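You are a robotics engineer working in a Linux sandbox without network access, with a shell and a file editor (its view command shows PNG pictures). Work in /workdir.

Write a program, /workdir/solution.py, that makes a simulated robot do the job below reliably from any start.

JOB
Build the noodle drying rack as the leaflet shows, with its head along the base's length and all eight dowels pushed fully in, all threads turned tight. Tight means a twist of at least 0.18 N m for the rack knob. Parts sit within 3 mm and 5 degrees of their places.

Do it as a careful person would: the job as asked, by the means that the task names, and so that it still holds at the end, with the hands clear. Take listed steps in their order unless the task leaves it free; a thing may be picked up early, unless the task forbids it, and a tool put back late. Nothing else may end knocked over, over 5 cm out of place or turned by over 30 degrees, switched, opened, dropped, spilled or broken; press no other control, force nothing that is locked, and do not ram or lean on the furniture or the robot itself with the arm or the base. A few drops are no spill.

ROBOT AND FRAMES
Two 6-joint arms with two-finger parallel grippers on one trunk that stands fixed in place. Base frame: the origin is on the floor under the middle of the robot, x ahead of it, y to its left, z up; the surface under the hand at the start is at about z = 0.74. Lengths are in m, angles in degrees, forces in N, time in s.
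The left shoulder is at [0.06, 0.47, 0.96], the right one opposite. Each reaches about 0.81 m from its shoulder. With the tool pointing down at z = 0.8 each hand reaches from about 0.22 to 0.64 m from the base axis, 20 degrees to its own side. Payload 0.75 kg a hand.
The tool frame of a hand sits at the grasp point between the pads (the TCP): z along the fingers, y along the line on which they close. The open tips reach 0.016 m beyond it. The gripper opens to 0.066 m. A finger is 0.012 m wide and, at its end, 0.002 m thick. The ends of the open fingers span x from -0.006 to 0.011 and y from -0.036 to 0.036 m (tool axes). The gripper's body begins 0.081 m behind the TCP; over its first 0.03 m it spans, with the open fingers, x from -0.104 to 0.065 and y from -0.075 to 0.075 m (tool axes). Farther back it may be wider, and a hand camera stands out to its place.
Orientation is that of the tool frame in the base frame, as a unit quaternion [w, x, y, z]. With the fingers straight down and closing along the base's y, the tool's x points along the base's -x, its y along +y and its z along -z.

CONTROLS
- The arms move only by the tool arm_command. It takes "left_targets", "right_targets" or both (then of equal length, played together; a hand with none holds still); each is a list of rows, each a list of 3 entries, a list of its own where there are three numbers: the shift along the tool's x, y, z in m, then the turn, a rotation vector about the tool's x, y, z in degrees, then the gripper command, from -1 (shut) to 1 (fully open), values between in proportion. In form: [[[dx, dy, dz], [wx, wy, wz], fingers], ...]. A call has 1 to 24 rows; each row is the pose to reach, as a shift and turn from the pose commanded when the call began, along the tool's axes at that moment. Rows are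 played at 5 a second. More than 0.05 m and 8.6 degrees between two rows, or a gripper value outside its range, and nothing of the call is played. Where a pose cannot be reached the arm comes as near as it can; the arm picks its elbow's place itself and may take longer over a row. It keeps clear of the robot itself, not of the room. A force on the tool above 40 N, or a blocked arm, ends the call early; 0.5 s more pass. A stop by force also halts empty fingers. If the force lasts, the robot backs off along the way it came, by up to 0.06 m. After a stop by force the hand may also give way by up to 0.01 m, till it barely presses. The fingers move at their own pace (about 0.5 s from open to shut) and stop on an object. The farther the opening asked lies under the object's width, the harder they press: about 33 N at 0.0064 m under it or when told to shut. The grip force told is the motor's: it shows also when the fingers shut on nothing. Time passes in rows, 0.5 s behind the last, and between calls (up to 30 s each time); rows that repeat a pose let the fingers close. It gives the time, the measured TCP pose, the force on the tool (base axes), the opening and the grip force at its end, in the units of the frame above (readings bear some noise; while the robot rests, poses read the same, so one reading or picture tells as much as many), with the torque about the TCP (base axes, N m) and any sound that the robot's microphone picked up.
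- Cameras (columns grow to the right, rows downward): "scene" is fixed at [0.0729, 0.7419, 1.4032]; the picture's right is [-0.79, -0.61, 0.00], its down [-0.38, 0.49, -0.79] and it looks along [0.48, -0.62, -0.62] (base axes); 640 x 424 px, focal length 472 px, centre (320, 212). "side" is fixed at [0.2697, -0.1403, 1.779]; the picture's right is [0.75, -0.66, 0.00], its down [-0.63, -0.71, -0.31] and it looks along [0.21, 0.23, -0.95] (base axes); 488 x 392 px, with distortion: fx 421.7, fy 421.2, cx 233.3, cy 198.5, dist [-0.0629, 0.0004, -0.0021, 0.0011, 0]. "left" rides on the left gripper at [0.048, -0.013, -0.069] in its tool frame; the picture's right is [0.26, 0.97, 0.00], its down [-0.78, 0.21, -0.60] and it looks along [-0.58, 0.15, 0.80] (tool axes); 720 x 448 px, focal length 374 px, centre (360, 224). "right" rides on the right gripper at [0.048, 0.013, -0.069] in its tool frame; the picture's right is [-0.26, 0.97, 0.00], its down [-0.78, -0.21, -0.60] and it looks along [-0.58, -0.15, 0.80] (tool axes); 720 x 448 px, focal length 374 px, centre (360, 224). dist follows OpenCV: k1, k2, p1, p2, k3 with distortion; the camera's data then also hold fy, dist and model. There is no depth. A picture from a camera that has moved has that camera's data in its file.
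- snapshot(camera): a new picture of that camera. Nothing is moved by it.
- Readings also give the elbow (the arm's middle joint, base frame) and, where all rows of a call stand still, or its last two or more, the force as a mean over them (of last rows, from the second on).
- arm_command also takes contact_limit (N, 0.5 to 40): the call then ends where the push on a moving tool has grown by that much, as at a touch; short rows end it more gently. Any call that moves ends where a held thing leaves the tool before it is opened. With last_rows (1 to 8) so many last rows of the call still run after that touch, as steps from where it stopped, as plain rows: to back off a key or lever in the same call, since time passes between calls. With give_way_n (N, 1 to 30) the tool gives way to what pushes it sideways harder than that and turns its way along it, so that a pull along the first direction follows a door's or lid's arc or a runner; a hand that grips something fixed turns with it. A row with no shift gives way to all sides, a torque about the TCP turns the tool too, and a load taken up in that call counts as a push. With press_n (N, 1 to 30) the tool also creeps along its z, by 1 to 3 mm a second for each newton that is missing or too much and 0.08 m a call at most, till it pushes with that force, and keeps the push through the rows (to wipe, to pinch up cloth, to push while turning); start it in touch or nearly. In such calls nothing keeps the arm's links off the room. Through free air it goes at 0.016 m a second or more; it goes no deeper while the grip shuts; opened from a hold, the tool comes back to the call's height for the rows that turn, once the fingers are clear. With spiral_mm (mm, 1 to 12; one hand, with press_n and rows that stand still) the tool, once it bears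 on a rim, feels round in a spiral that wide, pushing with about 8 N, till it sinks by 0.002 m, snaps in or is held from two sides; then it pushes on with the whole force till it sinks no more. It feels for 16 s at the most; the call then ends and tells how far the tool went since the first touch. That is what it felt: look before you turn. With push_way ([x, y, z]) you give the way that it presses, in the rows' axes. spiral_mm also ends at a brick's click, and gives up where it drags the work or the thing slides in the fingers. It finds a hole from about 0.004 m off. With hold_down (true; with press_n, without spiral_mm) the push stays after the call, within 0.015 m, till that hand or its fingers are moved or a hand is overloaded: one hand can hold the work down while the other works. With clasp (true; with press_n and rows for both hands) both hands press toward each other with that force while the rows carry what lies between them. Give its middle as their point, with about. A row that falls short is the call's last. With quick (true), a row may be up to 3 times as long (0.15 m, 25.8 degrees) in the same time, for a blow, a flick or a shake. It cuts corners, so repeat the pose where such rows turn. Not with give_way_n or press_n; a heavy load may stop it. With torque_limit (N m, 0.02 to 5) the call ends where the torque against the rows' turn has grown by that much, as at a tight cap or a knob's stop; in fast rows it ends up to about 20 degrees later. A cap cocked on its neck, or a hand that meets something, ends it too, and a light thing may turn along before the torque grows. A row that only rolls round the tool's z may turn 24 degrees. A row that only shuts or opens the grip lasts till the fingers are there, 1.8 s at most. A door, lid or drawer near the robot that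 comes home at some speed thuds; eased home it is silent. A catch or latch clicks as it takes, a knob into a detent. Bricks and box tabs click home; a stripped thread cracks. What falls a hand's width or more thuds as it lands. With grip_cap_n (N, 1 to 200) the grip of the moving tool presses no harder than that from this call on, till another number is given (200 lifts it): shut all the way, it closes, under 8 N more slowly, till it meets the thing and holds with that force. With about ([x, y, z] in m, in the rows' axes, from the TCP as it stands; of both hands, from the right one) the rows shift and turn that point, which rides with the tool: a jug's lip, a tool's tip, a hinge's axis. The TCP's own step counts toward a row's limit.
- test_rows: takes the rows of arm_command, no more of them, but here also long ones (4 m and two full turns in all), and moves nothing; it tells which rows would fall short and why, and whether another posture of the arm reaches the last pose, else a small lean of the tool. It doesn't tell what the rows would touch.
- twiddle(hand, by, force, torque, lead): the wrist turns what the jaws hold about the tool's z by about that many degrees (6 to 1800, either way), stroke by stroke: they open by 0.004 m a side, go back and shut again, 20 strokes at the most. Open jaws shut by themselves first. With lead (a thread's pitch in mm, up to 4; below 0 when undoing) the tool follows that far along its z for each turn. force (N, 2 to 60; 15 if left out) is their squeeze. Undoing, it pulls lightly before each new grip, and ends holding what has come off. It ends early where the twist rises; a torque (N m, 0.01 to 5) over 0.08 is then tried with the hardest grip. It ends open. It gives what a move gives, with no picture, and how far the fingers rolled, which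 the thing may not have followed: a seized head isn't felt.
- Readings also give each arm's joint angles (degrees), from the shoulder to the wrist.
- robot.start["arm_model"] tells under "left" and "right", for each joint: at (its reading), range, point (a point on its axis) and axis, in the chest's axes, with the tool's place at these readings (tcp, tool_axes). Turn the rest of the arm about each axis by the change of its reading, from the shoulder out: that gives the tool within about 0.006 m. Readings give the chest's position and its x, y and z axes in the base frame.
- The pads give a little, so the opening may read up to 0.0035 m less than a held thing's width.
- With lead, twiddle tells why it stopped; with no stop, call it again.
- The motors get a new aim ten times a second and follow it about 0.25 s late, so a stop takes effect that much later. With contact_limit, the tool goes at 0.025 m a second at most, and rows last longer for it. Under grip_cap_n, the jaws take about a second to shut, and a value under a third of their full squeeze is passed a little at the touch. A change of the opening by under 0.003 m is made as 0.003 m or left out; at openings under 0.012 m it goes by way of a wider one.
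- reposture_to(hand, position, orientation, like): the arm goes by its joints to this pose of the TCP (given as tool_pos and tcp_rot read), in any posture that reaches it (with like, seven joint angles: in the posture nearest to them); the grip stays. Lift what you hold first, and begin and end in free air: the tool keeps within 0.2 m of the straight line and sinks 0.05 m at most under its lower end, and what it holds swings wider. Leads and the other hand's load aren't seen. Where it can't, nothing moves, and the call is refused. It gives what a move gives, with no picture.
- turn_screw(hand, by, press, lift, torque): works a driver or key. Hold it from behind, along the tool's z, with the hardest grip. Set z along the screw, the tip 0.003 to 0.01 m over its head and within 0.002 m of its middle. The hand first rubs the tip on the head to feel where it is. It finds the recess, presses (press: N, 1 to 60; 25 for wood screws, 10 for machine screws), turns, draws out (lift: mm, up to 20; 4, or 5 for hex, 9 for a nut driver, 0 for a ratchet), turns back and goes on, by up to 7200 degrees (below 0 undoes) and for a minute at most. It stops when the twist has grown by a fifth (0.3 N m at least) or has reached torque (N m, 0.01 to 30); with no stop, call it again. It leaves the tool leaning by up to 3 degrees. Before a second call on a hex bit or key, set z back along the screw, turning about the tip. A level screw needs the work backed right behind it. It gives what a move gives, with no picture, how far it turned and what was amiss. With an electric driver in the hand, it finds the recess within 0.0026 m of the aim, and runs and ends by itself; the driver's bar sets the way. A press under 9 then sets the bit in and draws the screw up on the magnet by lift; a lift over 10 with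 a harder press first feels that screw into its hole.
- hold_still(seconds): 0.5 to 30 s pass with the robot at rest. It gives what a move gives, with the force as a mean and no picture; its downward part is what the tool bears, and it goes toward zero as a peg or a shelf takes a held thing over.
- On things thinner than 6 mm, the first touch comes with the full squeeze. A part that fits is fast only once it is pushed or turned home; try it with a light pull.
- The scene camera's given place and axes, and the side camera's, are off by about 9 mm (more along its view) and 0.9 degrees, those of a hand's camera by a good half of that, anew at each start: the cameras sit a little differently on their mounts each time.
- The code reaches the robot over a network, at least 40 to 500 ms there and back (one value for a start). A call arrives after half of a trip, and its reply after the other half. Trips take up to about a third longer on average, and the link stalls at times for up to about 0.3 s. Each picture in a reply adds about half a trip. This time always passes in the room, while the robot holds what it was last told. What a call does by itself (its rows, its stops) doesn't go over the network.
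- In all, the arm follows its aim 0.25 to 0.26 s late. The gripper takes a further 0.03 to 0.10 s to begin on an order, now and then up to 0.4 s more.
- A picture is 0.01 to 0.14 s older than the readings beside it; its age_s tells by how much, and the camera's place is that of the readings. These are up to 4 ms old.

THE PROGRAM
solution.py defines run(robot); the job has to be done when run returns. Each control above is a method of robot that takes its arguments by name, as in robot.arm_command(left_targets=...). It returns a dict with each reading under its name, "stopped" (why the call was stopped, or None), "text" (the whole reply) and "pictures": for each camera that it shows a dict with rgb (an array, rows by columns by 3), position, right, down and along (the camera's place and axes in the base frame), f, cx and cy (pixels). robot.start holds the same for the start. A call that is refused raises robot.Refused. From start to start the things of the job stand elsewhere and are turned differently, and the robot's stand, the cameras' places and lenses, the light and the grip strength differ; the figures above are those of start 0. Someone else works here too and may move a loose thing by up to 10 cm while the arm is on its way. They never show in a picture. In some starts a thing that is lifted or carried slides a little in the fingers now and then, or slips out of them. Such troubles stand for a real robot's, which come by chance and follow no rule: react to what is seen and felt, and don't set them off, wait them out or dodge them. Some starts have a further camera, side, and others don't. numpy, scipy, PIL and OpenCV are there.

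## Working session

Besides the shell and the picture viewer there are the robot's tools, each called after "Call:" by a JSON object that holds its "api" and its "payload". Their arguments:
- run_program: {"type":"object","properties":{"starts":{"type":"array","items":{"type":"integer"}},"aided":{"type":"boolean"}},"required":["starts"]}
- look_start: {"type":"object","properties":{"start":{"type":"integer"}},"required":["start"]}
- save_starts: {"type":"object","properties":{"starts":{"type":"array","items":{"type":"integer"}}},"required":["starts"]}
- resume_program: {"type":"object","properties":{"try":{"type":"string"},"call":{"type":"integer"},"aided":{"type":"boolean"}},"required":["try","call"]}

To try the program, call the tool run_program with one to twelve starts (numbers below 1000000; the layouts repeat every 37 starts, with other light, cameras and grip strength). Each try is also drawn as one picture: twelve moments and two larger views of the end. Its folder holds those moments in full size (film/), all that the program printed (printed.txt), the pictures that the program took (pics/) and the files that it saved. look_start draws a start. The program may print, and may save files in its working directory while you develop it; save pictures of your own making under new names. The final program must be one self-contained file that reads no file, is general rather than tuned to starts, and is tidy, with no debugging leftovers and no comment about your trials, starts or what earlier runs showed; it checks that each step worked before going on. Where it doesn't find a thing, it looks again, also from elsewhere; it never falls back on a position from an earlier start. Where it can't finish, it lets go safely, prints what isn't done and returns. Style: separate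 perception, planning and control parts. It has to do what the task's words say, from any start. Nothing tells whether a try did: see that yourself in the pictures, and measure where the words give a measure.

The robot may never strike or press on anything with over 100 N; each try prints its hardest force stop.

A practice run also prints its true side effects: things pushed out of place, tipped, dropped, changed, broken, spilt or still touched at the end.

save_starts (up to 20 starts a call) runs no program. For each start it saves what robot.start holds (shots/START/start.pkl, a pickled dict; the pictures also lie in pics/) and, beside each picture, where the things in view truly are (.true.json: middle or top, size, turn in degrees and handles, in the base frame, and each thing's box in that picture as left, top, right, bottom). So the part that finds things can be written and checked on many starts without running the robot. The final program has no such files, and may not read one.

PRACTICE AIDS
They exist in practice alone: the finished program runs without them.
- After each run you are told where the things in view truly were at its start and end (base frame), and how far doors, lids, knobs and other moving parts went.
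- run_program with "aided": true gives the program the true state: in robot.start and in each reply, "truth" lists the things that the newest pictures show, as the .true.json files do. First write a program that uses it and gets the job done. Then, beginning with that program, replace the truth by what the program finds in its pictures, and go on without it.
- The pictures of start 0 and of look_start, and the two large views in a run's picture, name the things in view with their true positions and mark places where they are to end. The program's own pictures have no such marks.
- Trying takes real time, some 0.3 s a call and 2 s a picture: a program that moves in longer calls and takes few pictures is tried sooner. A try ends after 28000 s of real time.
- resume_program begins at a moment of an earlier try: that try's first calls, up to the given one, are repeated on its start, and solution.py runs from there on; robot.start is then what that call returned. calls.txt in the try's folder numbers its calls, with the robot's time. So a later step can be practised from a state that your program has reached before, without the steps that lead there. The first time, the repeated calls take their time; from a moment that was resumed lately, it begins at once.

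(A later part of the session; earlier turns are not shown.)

View /workdir/v/scene.jpg

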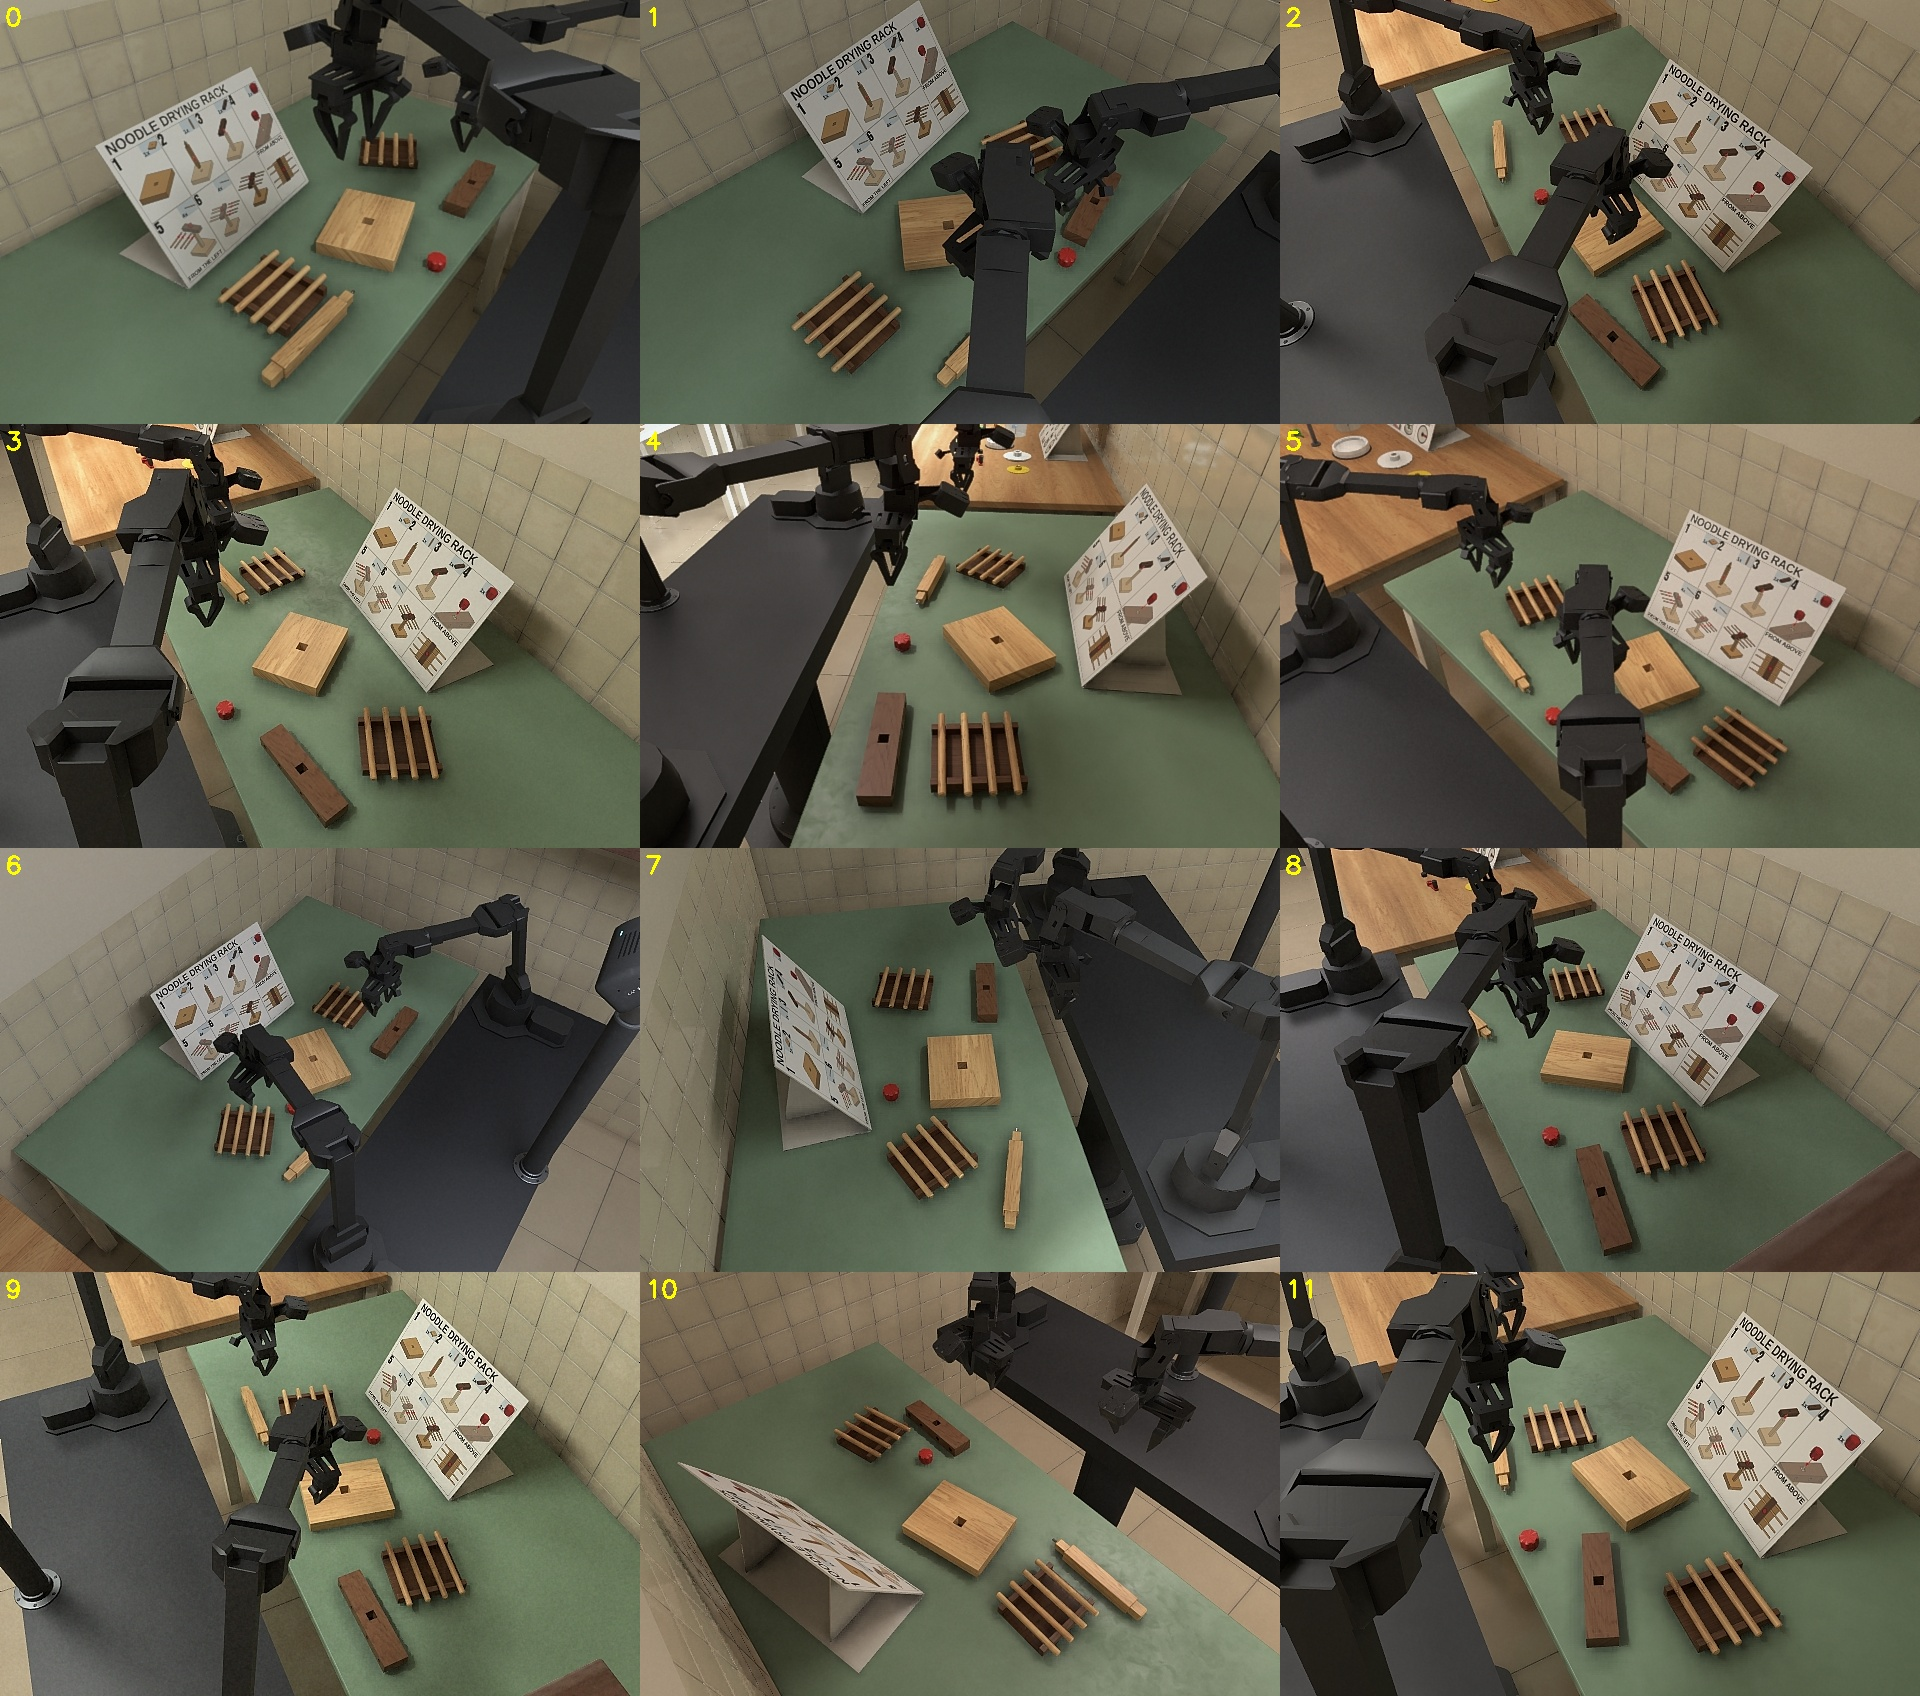

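View /workdir/v/left.jpg

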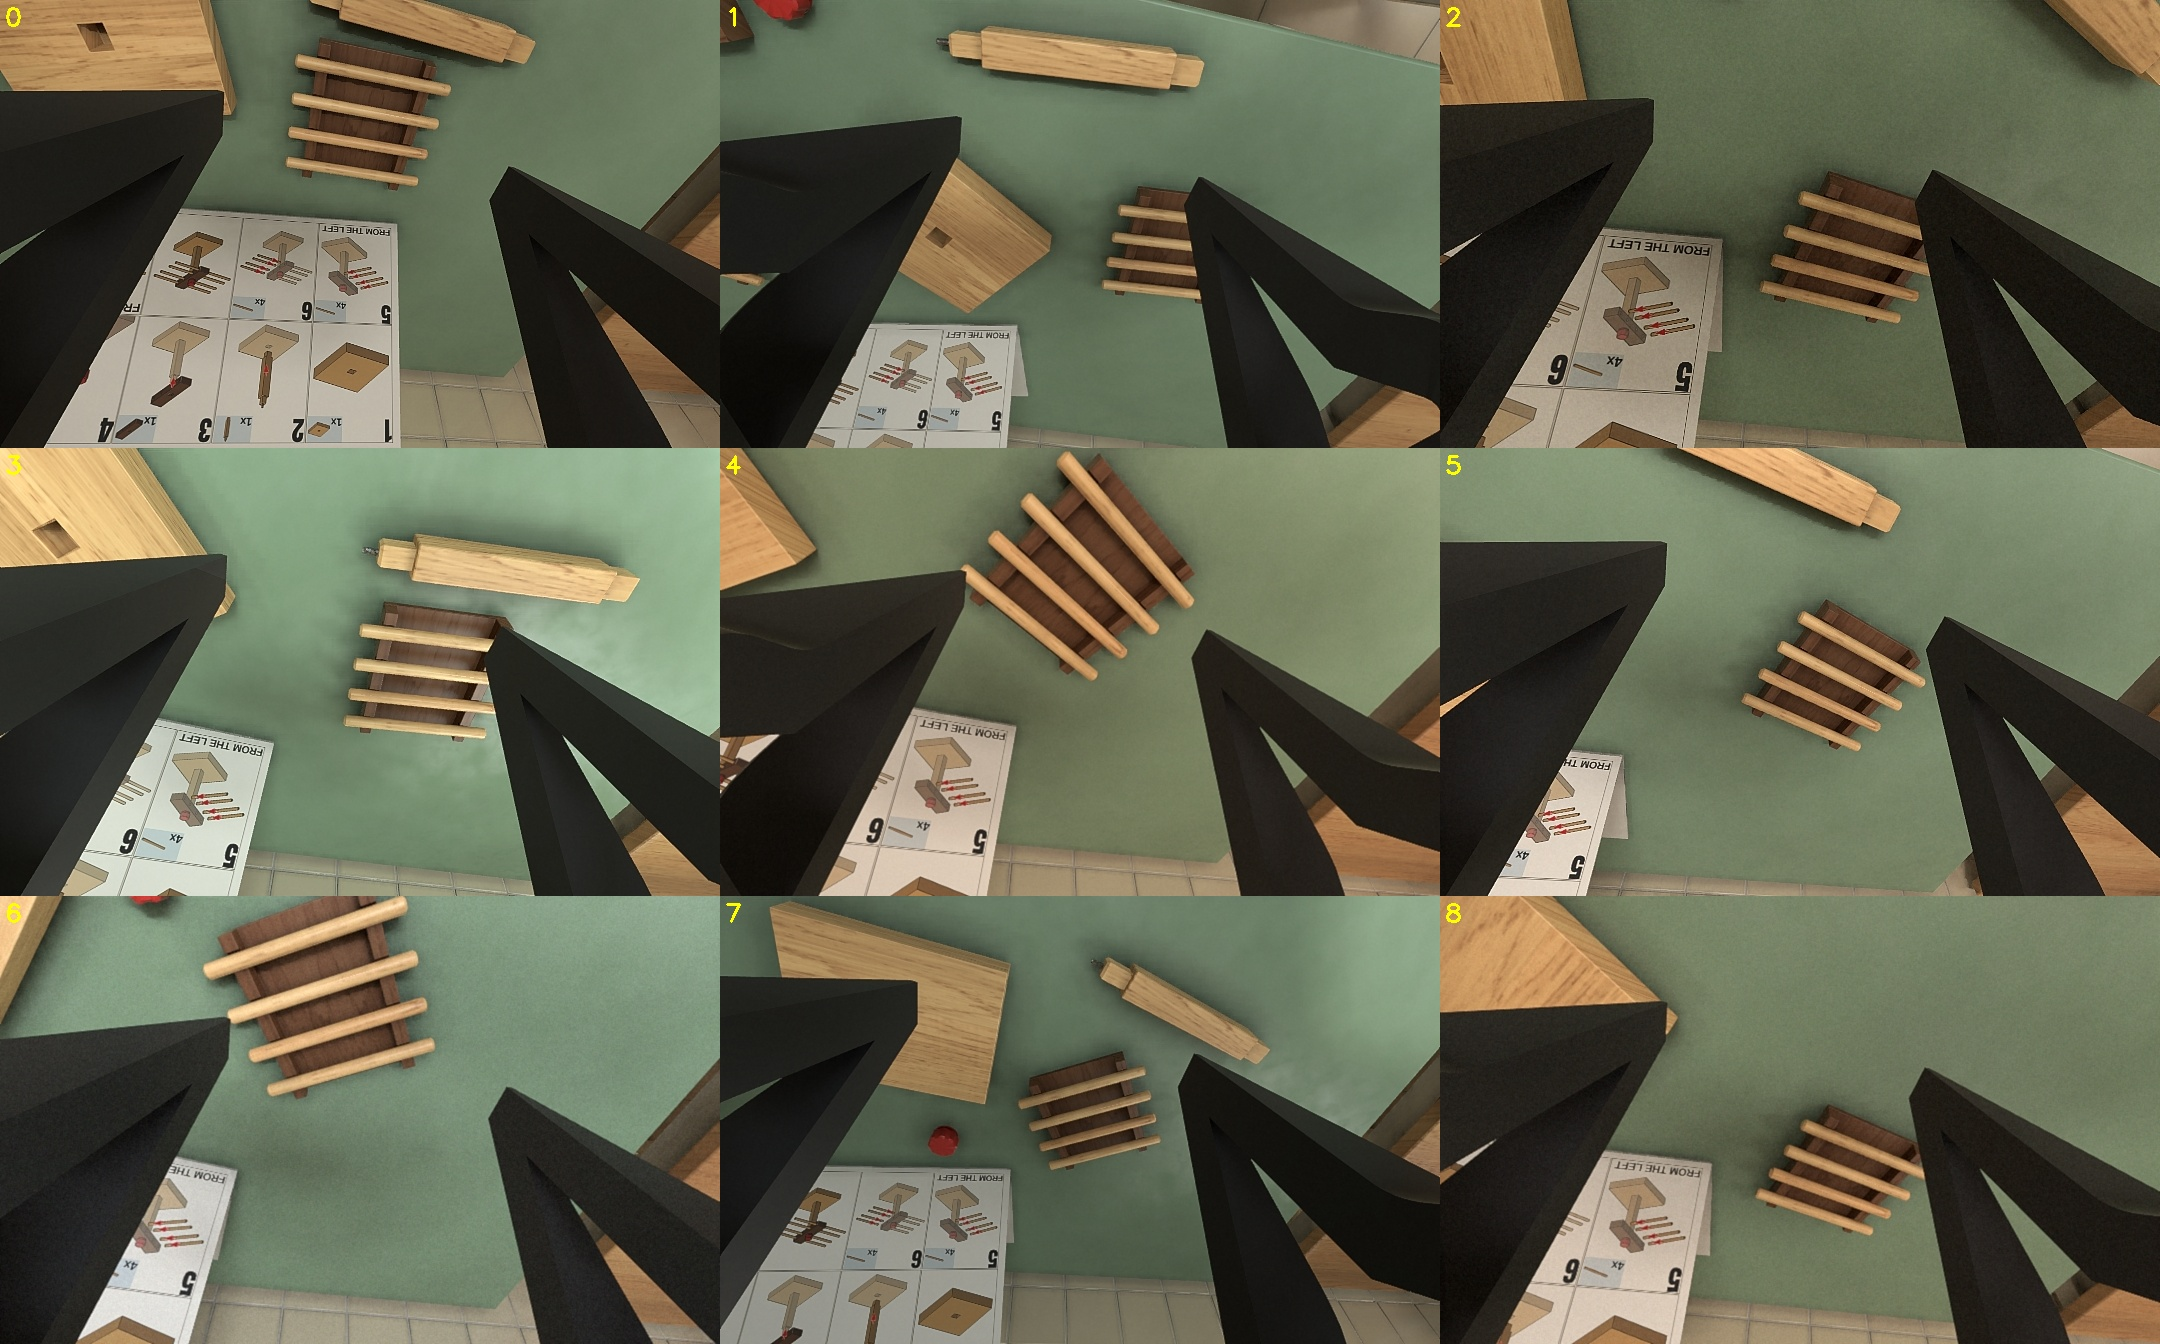

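```bash
cd /workdir; mkdir -p dev; cat > dev/base.py <<'E'
import numpy as np, pickle, time
from scipy.spatial.transform import Rotation as Rot
def unit(v):
    v=np.asarray(v,float); return v/np.linalg.norm(v)
def pose(R,p):
    T=np.eye(4); T[:3,:3]=R; T[:3,3]=p; return T
def inv(T):
    return pose(T[:3,:3].T,-T[:3,:3].T@T[:3,3])
def rotv(v): return Rot.from_rotvec(np.asarray(v,float),degrees=True).as_matrix()
def logr(R): return Rot.from_matrix(R).as_rotvec(degrees=True)
def read(r,h):
    w,x,y,z=r[h+'_tcp_rot']; return pose(Rot.from_quat([x,y,z,w]).as_matrix(),r[h+'_tool_pos'])
def toolR(heading,tilt):
    "camera side looks toward heading; tilt raises the fingers toward heading"
    return rotv([0,0,heading])@rotv([0,-tilt,0])@np.diag([-1.,1,-1])
class Bot:
    def __init__(s,robot):
        s.robot=robot; s.r=robot.start; s.log=[]; s.grip={'left':1,'right':1}; s.pics=[]
    def call(s,name,**k):
        r=getattr(s.robot,name)(**k)
        s.log.append((name,k,{a:b for a,b in r.items() if a!='pictures'}))
        if 'left_tool_pos' in r: s.r=r
        return r
    def T(s,h): return read(s.r,h)
    def rel(s,h,D,g=None,speed=0.04,hold=0,**k):
        if g is not None: s.grip[h]=g
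        d=D[:3,3]; w=logr(D[:3,:3])
        n=int(max(1,np.ceil(np.linalg.norm(d)/speed),np.ceil(np.linalg.norm(w)/8)))
        rows=[[list(d*i/n),list(w*i/n),s.grip[h]] for i in range(1,n+1)]
        rows+=[rows[-1]]*hold
        return s.call('arm_command',**{h+'_targets':rows},**k)
    def go(s,h,T,**k):
        return s.rel(h,inv(s.T(h))@T,**k)
    def snap(s,c,tag=''):
        r=s.call('snapshot',camera=c); p=r['pictures'][c]
        s.pics.append((tag,c,p,s.log[-1][2],{a:b for a,b in s.r.items() if a!='pictures'})); return p
    def save(s):
        pickle.dump((s.log,s.pics),open('log.pkl','wb'))
E
cat > dev/e1.py <<'E'
def run(robot):
    import os,sys
    print(os.getcwd(), os.cpu_count(), [a for a in dir(robot) if not a.startswith('_')])
    b=Bot(robot)
    def go(h,p,hd,tl,tag):
        T=pose(toolR(hd,tl),p)
        t0=time.time()
        r=b.go(h,T)
        E=inv(T)@b.T(h)
        print(tag,'t',r['t'],'err',(b.T(h)[:3,3]-T[:3,3]).round(4),logr(E[:3,:3]).round(1),r['stopped'],list(r['pictures']),r[h+'_contact_force'],'real',round(time.time()-t0,1))
        b.snap(h,tag)
        return r
    r=go('left',[0.50,0.2,0.98],-20,25,'leaf'); print(r['text']); print(b.log[-1][2])
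    go('left',[0.55,0.1,0.93],-10,30,'leaf2')
    go('left',[0.33,0.37,0.90],0,-15,'post')
    go('left',[0.40,0.30,0.83],-90,0,'post2')
    go('left',[0.35,0.40,1.0],0,0,'away')
    go('right',[0.28,-0.19,0.88],0,-15,'head')
    go('right',[0.30,-0.19,0.80],0,15,'head2')
    go('right',[0.31,0.02,0.86],70,0,'knob')
    go('right',[0.44,0.02,0.88],60,0,'base')
    print(b.call('test_rows',right_targets=[[[0,0,0.05],[0,0,0],1],[[-0.3,0,0.05],[0,0,0],1]]))
    b.snap('scene');b.snap('side')
    b.save()
E
cat dev/base.py dev/e1.py > solution.py
```

```text
(no output)
```

Call:
{"api": "run_program", "payload": {"starts": [0], "aided": true}}

```text
start 0: the program ran to its end; ended at 19 s after 21 calls; force stops 0; side effects: none; picture: runs/003_start0/film.png
truly, at the start (base frame, m): rack base middle [0.478, 0.086, 0.757], turned -163.0 degrees; rack post middle [0.399, 0.37, 0.755], turned 90.0 degrees; rack head middle [0.366, -0.191, 0.755], turned 4.0 degrees; dowel middle [0.456, 0.342, 0.764], turned -88.0 degrees; dowel middle [0.494, 0.343, 0.764], turned -88.0 degrees; dowel middle [0.532, 0.345, 0.764], turned -88.0 degrees; dowel middle [0.57, 0.346, 0.764], turned -88.0 degrees; dowel middle [0.56, -0.248, 0.764], turned -60.0 degrees; dowel middle [0.594, -0.228, 0.764], turned -60.0 degrees; dowel middle [0.627, -0.209, 0.764], turned -60.0 degrees; dowel middle [0.66, -0.19, 0.764], turned -60.0 degrees; rack knob middle [0.314, 0.091, 0.753], turned 6.0 degrees; dowel rest middle [0.512, 0.344, 0.751], turned -88.0 degrees; dowel rest middle [0.61, -0.219, 0.751], turned -60.0 degrees
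truly, at the end (base frame, m): rack base middle [0.478, 0.086, 0.757], turned -163.0 degrees; rack post middle [0.399, 0.37, 0.755], turned 90.0 degrees; rack head middle [0.366, -0.191, 0.755], turned 4.0 degrees; dowel middle [0.456, 0.342, 0.764], turned -88.0 degrees; dowel middle [0.494, 0.343, 0.764], turned -88.0 degrees; dowel middle [0.532, 0.345, 0.764], turned -88.0 degrees; dowel middle [0.57, 0.346, 0.764], turned -88.0 degrees; dowel middle [0.56, -0.248, 0.764], turned -60.0 degrees; dowel middle [0.594, -0.228, 0.764], turned -60.0 degrees; dowel middle [0.627, -0.209, 0.764], turned -60.0 degrees; dowel middle [0.66, -0.19, 0.764], turned -60.0 degrees; rack knob middle [0.314, 0.091, 0.753], turned 6.0 degrees; dowel rest middle [0.512, 0.344, 0.751], turned -88.0 degrees; dowel rest middle [0.61, -0.219, 0.751], turned -60.0 degrees; leaflet middle [0.77, 0.232, 0.873], turned -84.0 degrees
[] [-5.8, -8.7, -0.2] real 0.5
{'stopped': None, 'text': 'right hand would fall short: row 2 (row 2: joint 2 at its end (1 is at the shoulder); short by 0.292 m and 0.0 degrees; no clear posture reaches the last pose from here)', 'right hand would fall short': 'row 2 (row 2: joint 2 at its end (1 is at the shoulder); short by 0.292 m and 0.0 degrees; no clear posture reaches the last pose from here)', 'truth': [{'name': 'rack base', 'centre': [0.478, 0.086, 0.757], 'size': [0.16, 0.2, 0.034], 'yaw': -163.0, 'tilt': 0, 'foot_top_z': [0.74, 0.774]}, {'name': 'rack post', 'centre': [0.399, 0.37, 0.755], 'size': [0.03, 0.03, 0.234], 'yaw': 90.0, 'tilt': 90, 'foot_top_z': [0.74, 0.77]}, {'name': 'rack head', 'centre': [0.366, -0.191, 0.755], 'size': [0.052, 0.212, 0.03], 'yaw': 4.0, 'tilt': 0, 'foot_top_z': [0.74, 0.77]}, {'name': 'dowel', 'centre': [0.456, 0.342, 0.764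], 'size': [0.16, 0.012, 0.012], 'yaw': -88.0, 'tilt': 9, 'foot_top_z': [0.757, 0.771]}, {'name': 'dowel', 'centre': [0.494, 0.343, 0.764], 'size': [0.16, 0.012, 0.012], 'yaw': -88.0, 'tilt': 9, 'foot_top_z': [0.757, 0.771]}, {'name': 'dowel', 'centre': [0.532, 0.345, 0.764], 'size': [0.16, 0.012, 0.012], 'yaw': -88.0, 'tilt': 9, 'foot_top_z': [0.757, 0.771]}, {'name': 'dowel', 'centre': [0.57, 0.346, 0.764], 'size': [0.16, 0.012, 0.012], 'yaw': -88.0, 'tilt': 9, 'foot_top_z': [0.757, 0.771]}, {'name': 'dowel', 'centre': [0.56, -0.248, 0.764], 'size': [0.16, 0.012, 0.012], 'yaw': -60.0, 'tilt': 9, 'foot_top_z': [0.757, 0.771]}, {'name': 'dowel', 'centre': [0.594, -0.228, 0.764], 'size': [0.16, 0.012, 0.012], 'yaw': -60.0, 'tilt': 9, 'foot_top_z': [0.757, 0.771]}, {'name': 'dowel', 'centre': [0.627, -0.209, 0.764], 'size': [0.16, 0.012, 0.012], 'yaw': -60.0, 'tilt': 9, 'foot_top_z': [0.757, 0.771]}, {'name': 'dowel', 'centre': [0.66, -0.19, 0.764], 'size': [0.16, 0.012, 0.012], 'yaw': -60.0, 'tilt': 9, 'foot_top_z': [0.757, 0.771]}, {'name': 'rack knob', 'centre': [0.314, 0.091, 0.753], 'size': [0.036, 0.036, 0.026], 'yaw': 6.0, 'tilt': 0, 'foot_top_z': [0.74, 0.766]}, {'name': 'dowel rest', 'centre': [0.512, 0.344, 0.751], 'size': [0.12, 0.152, 0.023], 'yaw': -88.0, 'tilt': 0, 'foot_top_z': [0.74, 0.763]}, {'name': 'dowel rest', 'centre': [0.61, -0.219, 0.751], 'size': [0.12, 0.152, 0.023], 'yaw': -60.0, 'tilt': 0, 'foot_top_z': [0.74, 0.763]}, {'name': 'leaflet', 'centre': [0.77, 0.232, 0.873], 'size': [0.42, 0.193, 0.265], 'yaw': -84.0, 'tilt': 0, 'foot_top_z': [0.74, 1.005]}], 'pictures': {}}
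```

```bash
cd /workdir; ls -R runs | head -70; cut -c1-900 runs/003_start0/printed.txt | head -50; cat runs/003_start0/calls.txt | cut -c1-200 | head
```

```text
runs:
003_start0

runs/003_start0:
calls.txt
film
film.png
log.pkl
pics
printed.txt
solution.py

runs/003_start0/film:
00_0s.png
01_0s.png
02_5s.png
03_5s.png
04_12s.png
05_12s.png
06_17s.png
07_17s.png
08_19s.png
09_19s.png
10_19s.png
11_19s.png

runs/003_start0/pics:
000_left.json
000_left.png
000_right.json
000_right.png
000_scene.json
000_scene.png
000_side.json
000_side.png
002_left.json
002_left.png
004_left.json
004_left.png
007_left.json
007_left.png
009_left.json
009_left.png
012_left.json
012_left.png
014_right.json
014_right.png
016_right.json
016_right.png
019_right.json
019_right.png
021_right.json
021_right.png
023_scene.json
023_scene.png
024_side.json
024_side.png
/workdir/runs/003_start0 2 ['Refused', 'start']
leaf t 1.6 err [-0.0022  0.0014  0.0079] [ 0.2 -0.2 -0.7] None [] [2.7, -1.3, 4.2] real 0.7
t: 1.6
left_tool_pos: [0.4978, 0.2014, 0.9879]
left_tcp_rot: [0.214, 0.164, 0.962, -0.041]
left_contact_force: [2.7, -1.3, 4.2]
left_ft_torque: [0.04, 0.22, 0.05]
left_finger_gap: 0.066
left_grip_force: 0.1
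left_joint angles: [33.7, 15.6, 0.0, 86.8, -7.0, 53.3, 17.3]
left_elbow: [0.1749, 0.394, 1.2329]
right_tool_pos: [0.3499, -0.0526, 0.9621]
right_tcp_rot: [-0.004, -0.001, 1.0, -0.006]
right_contact_force: [4.1, 6.2, 2.2]
right_ft_torque: [-0.21, 0.08, -0.01]
right_finger_gap: 0.066
right_grip_force: 0.0
right_joint angles: [55.2, 32.6, 0.0, 61.0, 0.1, 87.2, 55.1]
right_elbow: [0.1811, -0.2962, 1.1811]
left joints allow a turn about the tool's z of: [190.0, -150.0]
chest position: [0.0001, 0.0001, 0.9599]
chest axes: [[1.0, 0.0, 0.0], [0.0, 1.0, 0.0], [0.0, 0.0, 1.0]]
{'stopped': None, 'text': 'taken', 'taken': '', 'truth': [{'name': 'rack base', 'centre': [0.478, 0.086, 0.757], 'size': [0.16, 0.2, 0.034], 'yaw': -163.0, 'tilt': 0, 'foot_top_z': [0.74, 0.774]}, {'name': 'rack post', 'centre': [0.399, 0.37, 0.755], 'size': [0.03, 0.03, 0.234], 'yaw': 90.0, 'tilt': 90, 'foot_top_z': [0.74, 0.77]}, {'name': 'rack head', 'centre': [0.366, -0.191, 0.755], 'size': [0.052, 0.212, 0.03], 'yaw': 4.0, 'tilt': 0, 'foot_top_z': [0.74, 0.77]}, {'name': 'dowel', 'centre': [0.456, 0.342, 0.764], 'size': [0.16, 0.012, 0.012], 'yaw': -88.0, 'tilt': 9, 'foot_top_z': [0.757, 0.771]}, {'name': 'dowel', 'centre': [0.494, 0.343, 0.764], 'size': [0.16, 0.012, 0.012], 'yaw': -88.0, 'tilt': 9, 'foot_top_z': [0.757, 0.771]}, {'name': 'dowel', 'centre': [0.532, 0.345, 0.764], 'size': [0.16, 0.012, 0.012], 'yaw': -88.0, 'tilt': 9, 'foot_top_z': [0.757, 0.771]}, {'name': 'dowel',
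leaf2 t 3.0 err [-0.0011  0.0024 -0.0069] [-0.2  0.1  0.9] None [] [-12.9, 11.6, -2.9] real 0.6
post t 5.5 err [ 0.005  -0.0049 -0.0056] [-0.2  0.2 -0.1] None [] [9.3, -2.7, -2.4] real 1.0
post2 t 8.5 err [-0.005   0.0025  0.0064] [ 0.1 -0.1 -0.3] None [] [-9.3, 2.5, 1.6] real 1.2
away t 11.7 err [-0.0011 -0.0017 -0.0125] [0.1 1.1 0.6] None [] [-0.5, -0.5, -5.9] real 1.3
head t 13.3 err [ 0.0011  0.0016 -0.0039] [ 0.7  0.5 -0. ] None [] [7.3, 8.4, -1.0] real 0.7
head2 t 14.8 err [0.0038 0.0018 0.0142] [-1.4 -1.   1.3] None [] [0.5, 1.0, 4.4] real 0.6
knob t 17.5 err [-0.0041 -0.003  -0.0085] [ 0.2  0.5 -0.2] None [] [-6.7, -13.6, 0.2] real 1.1
base t 18.8 err [-0.05    0.0015 -0.0128] [ 0.1  1.  -4.2] None [] [-5.8, -8.7, -0.2] real 0.5
{'stopped': None, 'text': 'right hand would fall short: row 2 (row 2: joint 2 at its end (1 is at the shoulder); short by 0.292 m and 0.0 degrees; no clear posture reaches the last pose from here)', 'right hand would fall short': 'row 2 (row 2: joint 2 at its end (1 is at the shoulder); short by 0.292 m and 0.0 degrees; no clear posture reaches the last pose from here)', 'truth': [{'name': 'rack base', 'centre': [0.478, 0.086, 0.757], 'size': [0.16, 0.2, 0.034], 'yaw': -163.0, 'tilt': 0, 'foot_top_z': [0.74, 0.774]}, {'name': 'rack post', 'centre': [0.399, 0.37, 0.755], 'size': [0.03, 0.03, 0.234], 'yaw': 90.0, 'tilt': 90, 'foot_top_z': [0.74, 0.77]}, {'name': 'rack head', 'centre': [0.366, -0.191, 0.755], 'size': [0.052, 0.212, 0.03], 'yaw': 4.0, 'tilt': 0, 'foot_top_z': [0.74, 0.77]}, {'name': 'dowel', 'centre': [0.456, 0.342, 0.764], 'size': [0.16, 0.012, 0.012], 'yaw': -88.0, 'tilt':
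1 1.6 s arm_command
2 1.6 s snapshot
3 3.0 s arm_command
4 3.1 s snapshot
5 5.5 s arm_command
6 5.5 s snapshot
7 8.5 s arm_command
8 8.6 s snapshot
9 11.7 s arm_command
10 11.8 s snapshot
```

```bash
cd /workdir; cat > dev/mont.py <<'E'
import sys,cv2,numpy as np
def mont(files,out,cols=3,scale=1.0,labels=None):
    ims=[]
    for i,f in enumerate(files):
        im=cv2.imread(f) if isinstance(f,str) else f.copy()
        if scale!=1: im=cv2.resize(im,None,fx=scale,fy=scale,interpolation=cv2.INTER_AREA if scale<1 else cv2.INTER_CUBIC)
        lab=labels[i] if labels else (f.split('/')[-1][:-4] if isinstance(f,str) else str(i))
        cv2.putText(im,lab,(4,16),0,0.5,(0,255,255),1,cv2.LINE_AA); ims.append(im)
    H=max(i.shape[0] for i in ims);W=max(i.shape[1] for i in ims)
    ims=[np.pad(i,((0,H-i.shape[0]),(0,W-i.shape[1]),(0,0))) for i in ims]
    cols=min(cols,len(ims))
    while len(ims)%cols: ims.append(np.zeros_like(ims[0]))
    cv2.imwrite(out,np.vstack([np.hstack(ims[i:i+cols]) for i in range(0,len(ims),cols)]),[cv2.IMWRITE_JPEG_QUALITY,92])
if __name__=='__main__':
    mont(sys.argv[3:],'/workdir/v/m.jpg',int(sys.argv[1]),float(sys.argv[2]))
E
P=runs/003_start0/pics; python3 dev/mont.py 2 1 $P/007_left.png $P/009_left.png $P/014_right.png $P/016_right.png $P/019_right.png $P/021_right.png
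python3 - <<'E'
import cv2,numpy as np
P='/workdir/runs/003_start0/pics/'
ims=[cv2.resize(cv2.rotate(cv2.imread(P+f),cv2.ROTATE_180),None,fx=1.5,fy=1.5,interpolation=cv2.INTER_CUBIC) for f in('002_left.png','004_left.png')]
cv2.imwrite('/workdir/v/a.jpg',np.vstack(ims))
E
```

```text
(no output)
```

View /workdir/v/m.jpg

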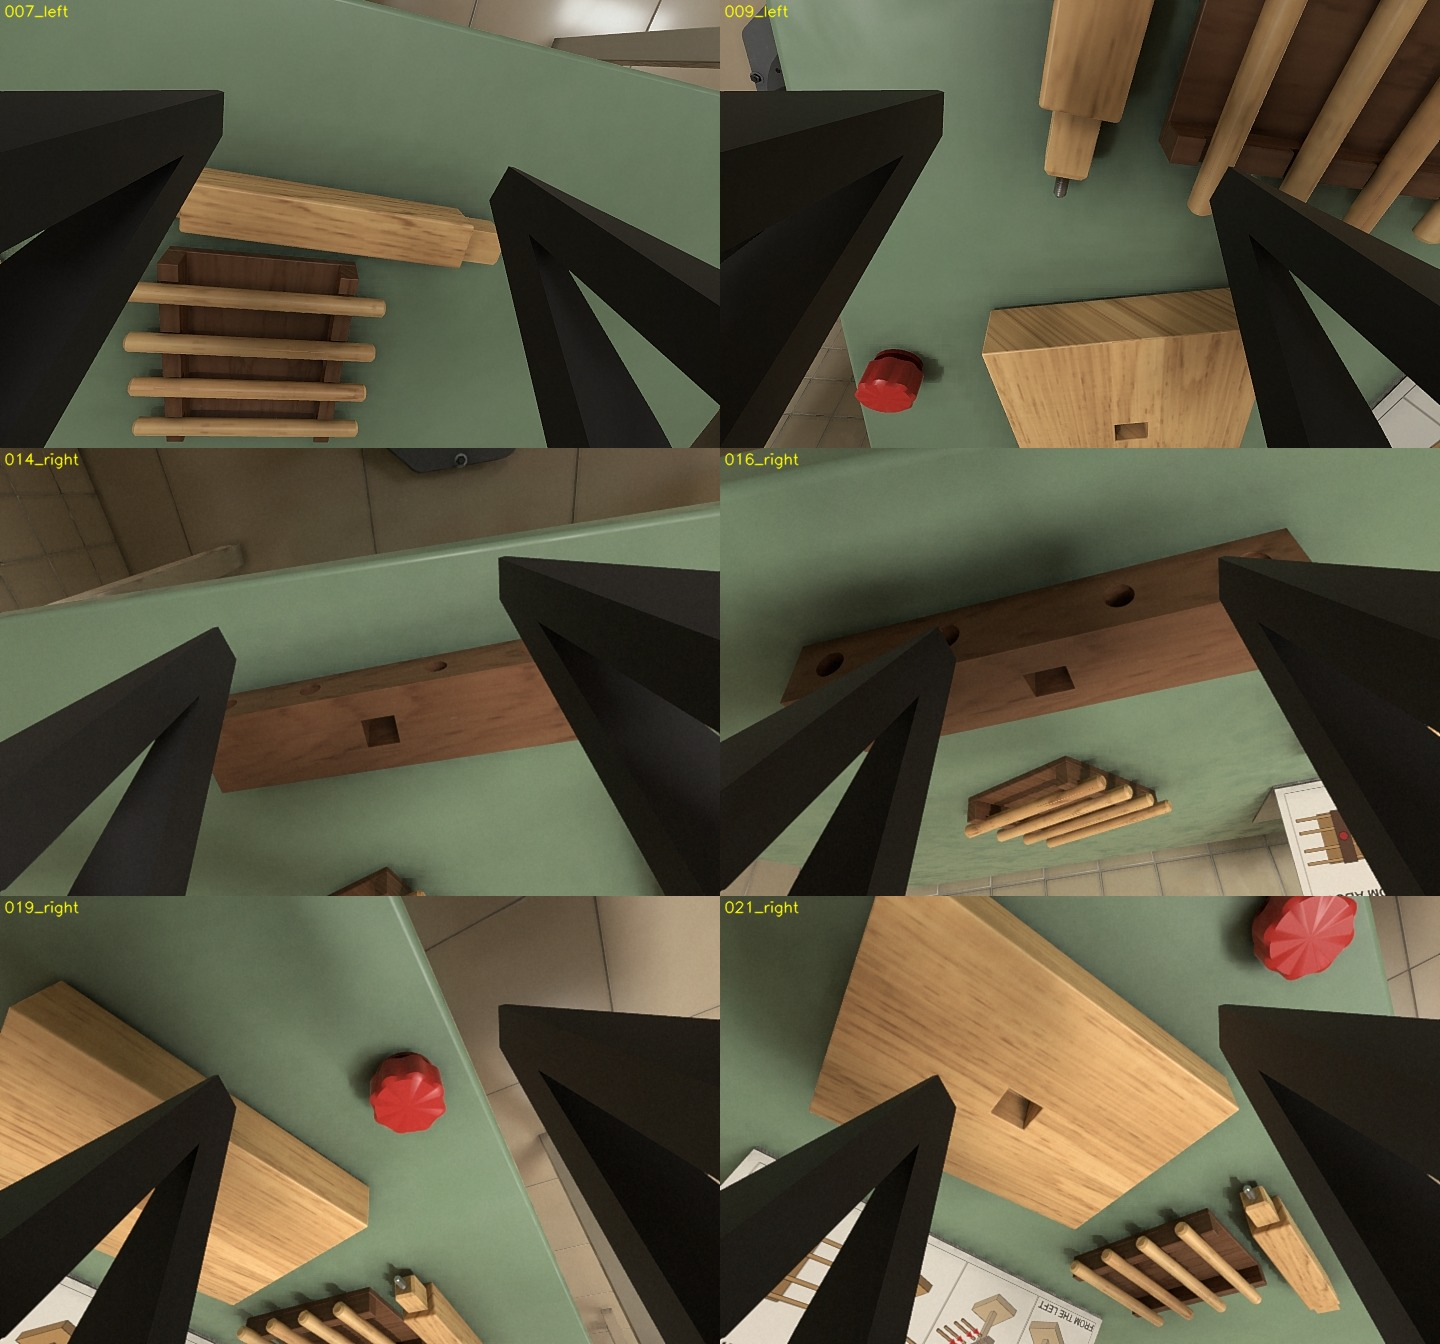

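View /workdir/v/a.jpg

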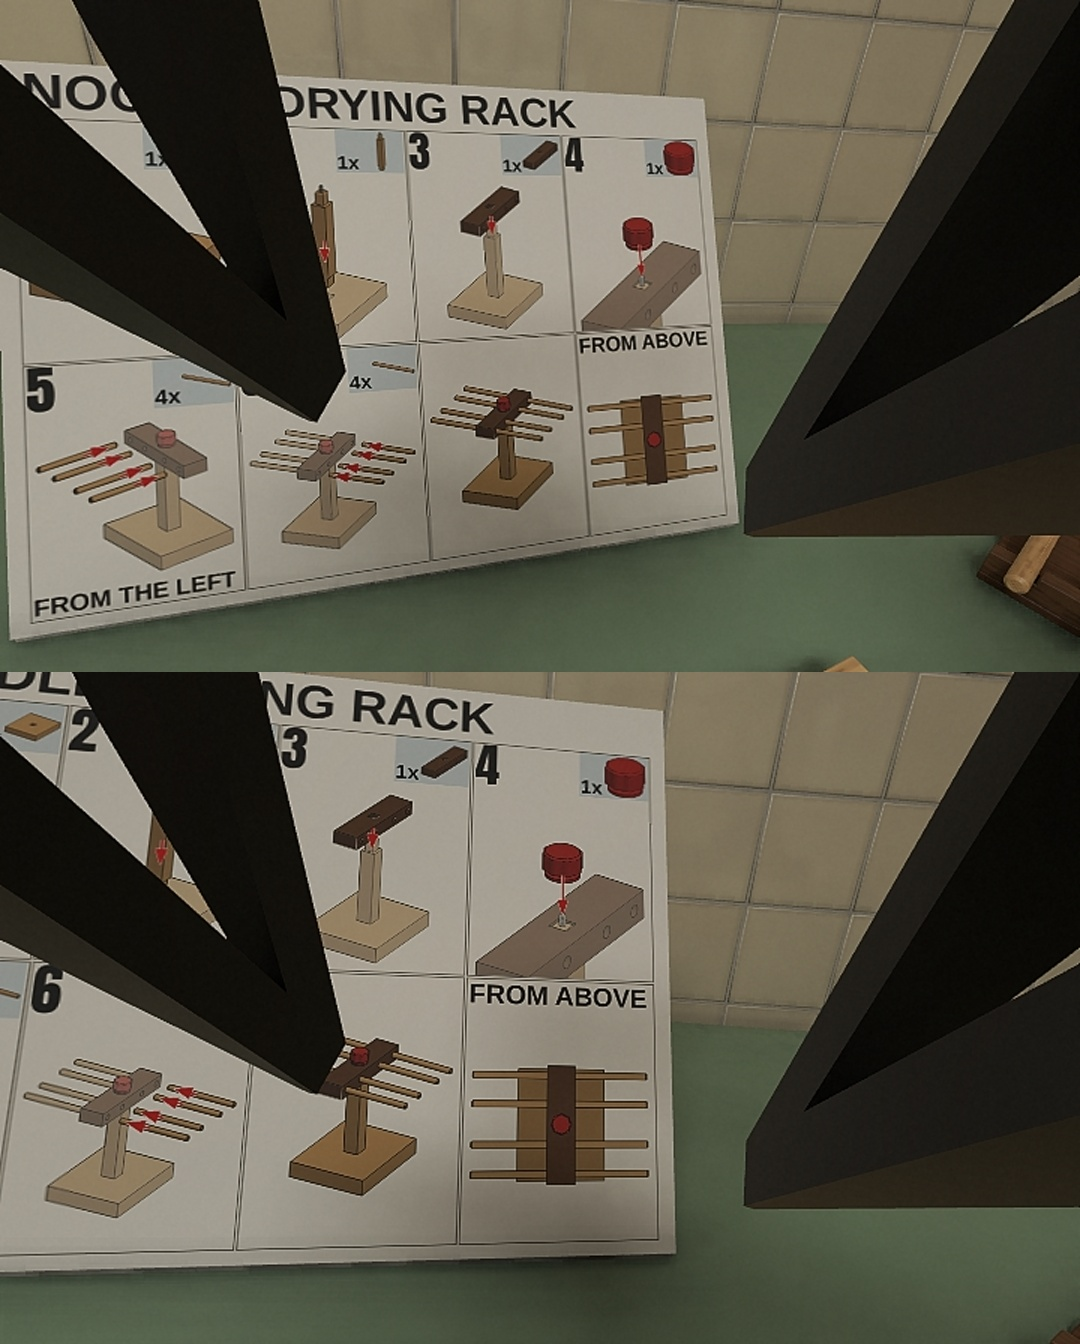

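```bash
cd /workdir; python3 - <<'E'
import sys; sys.path.insert(0,'dev')
from mont import mont
mont([f'shots/{s}/pics/000_side.png' for s in range(12,37)],'v/m.jpg',5,0.75,[str(s) for s in range(12,37)])
E
```

```text
(no output)
```

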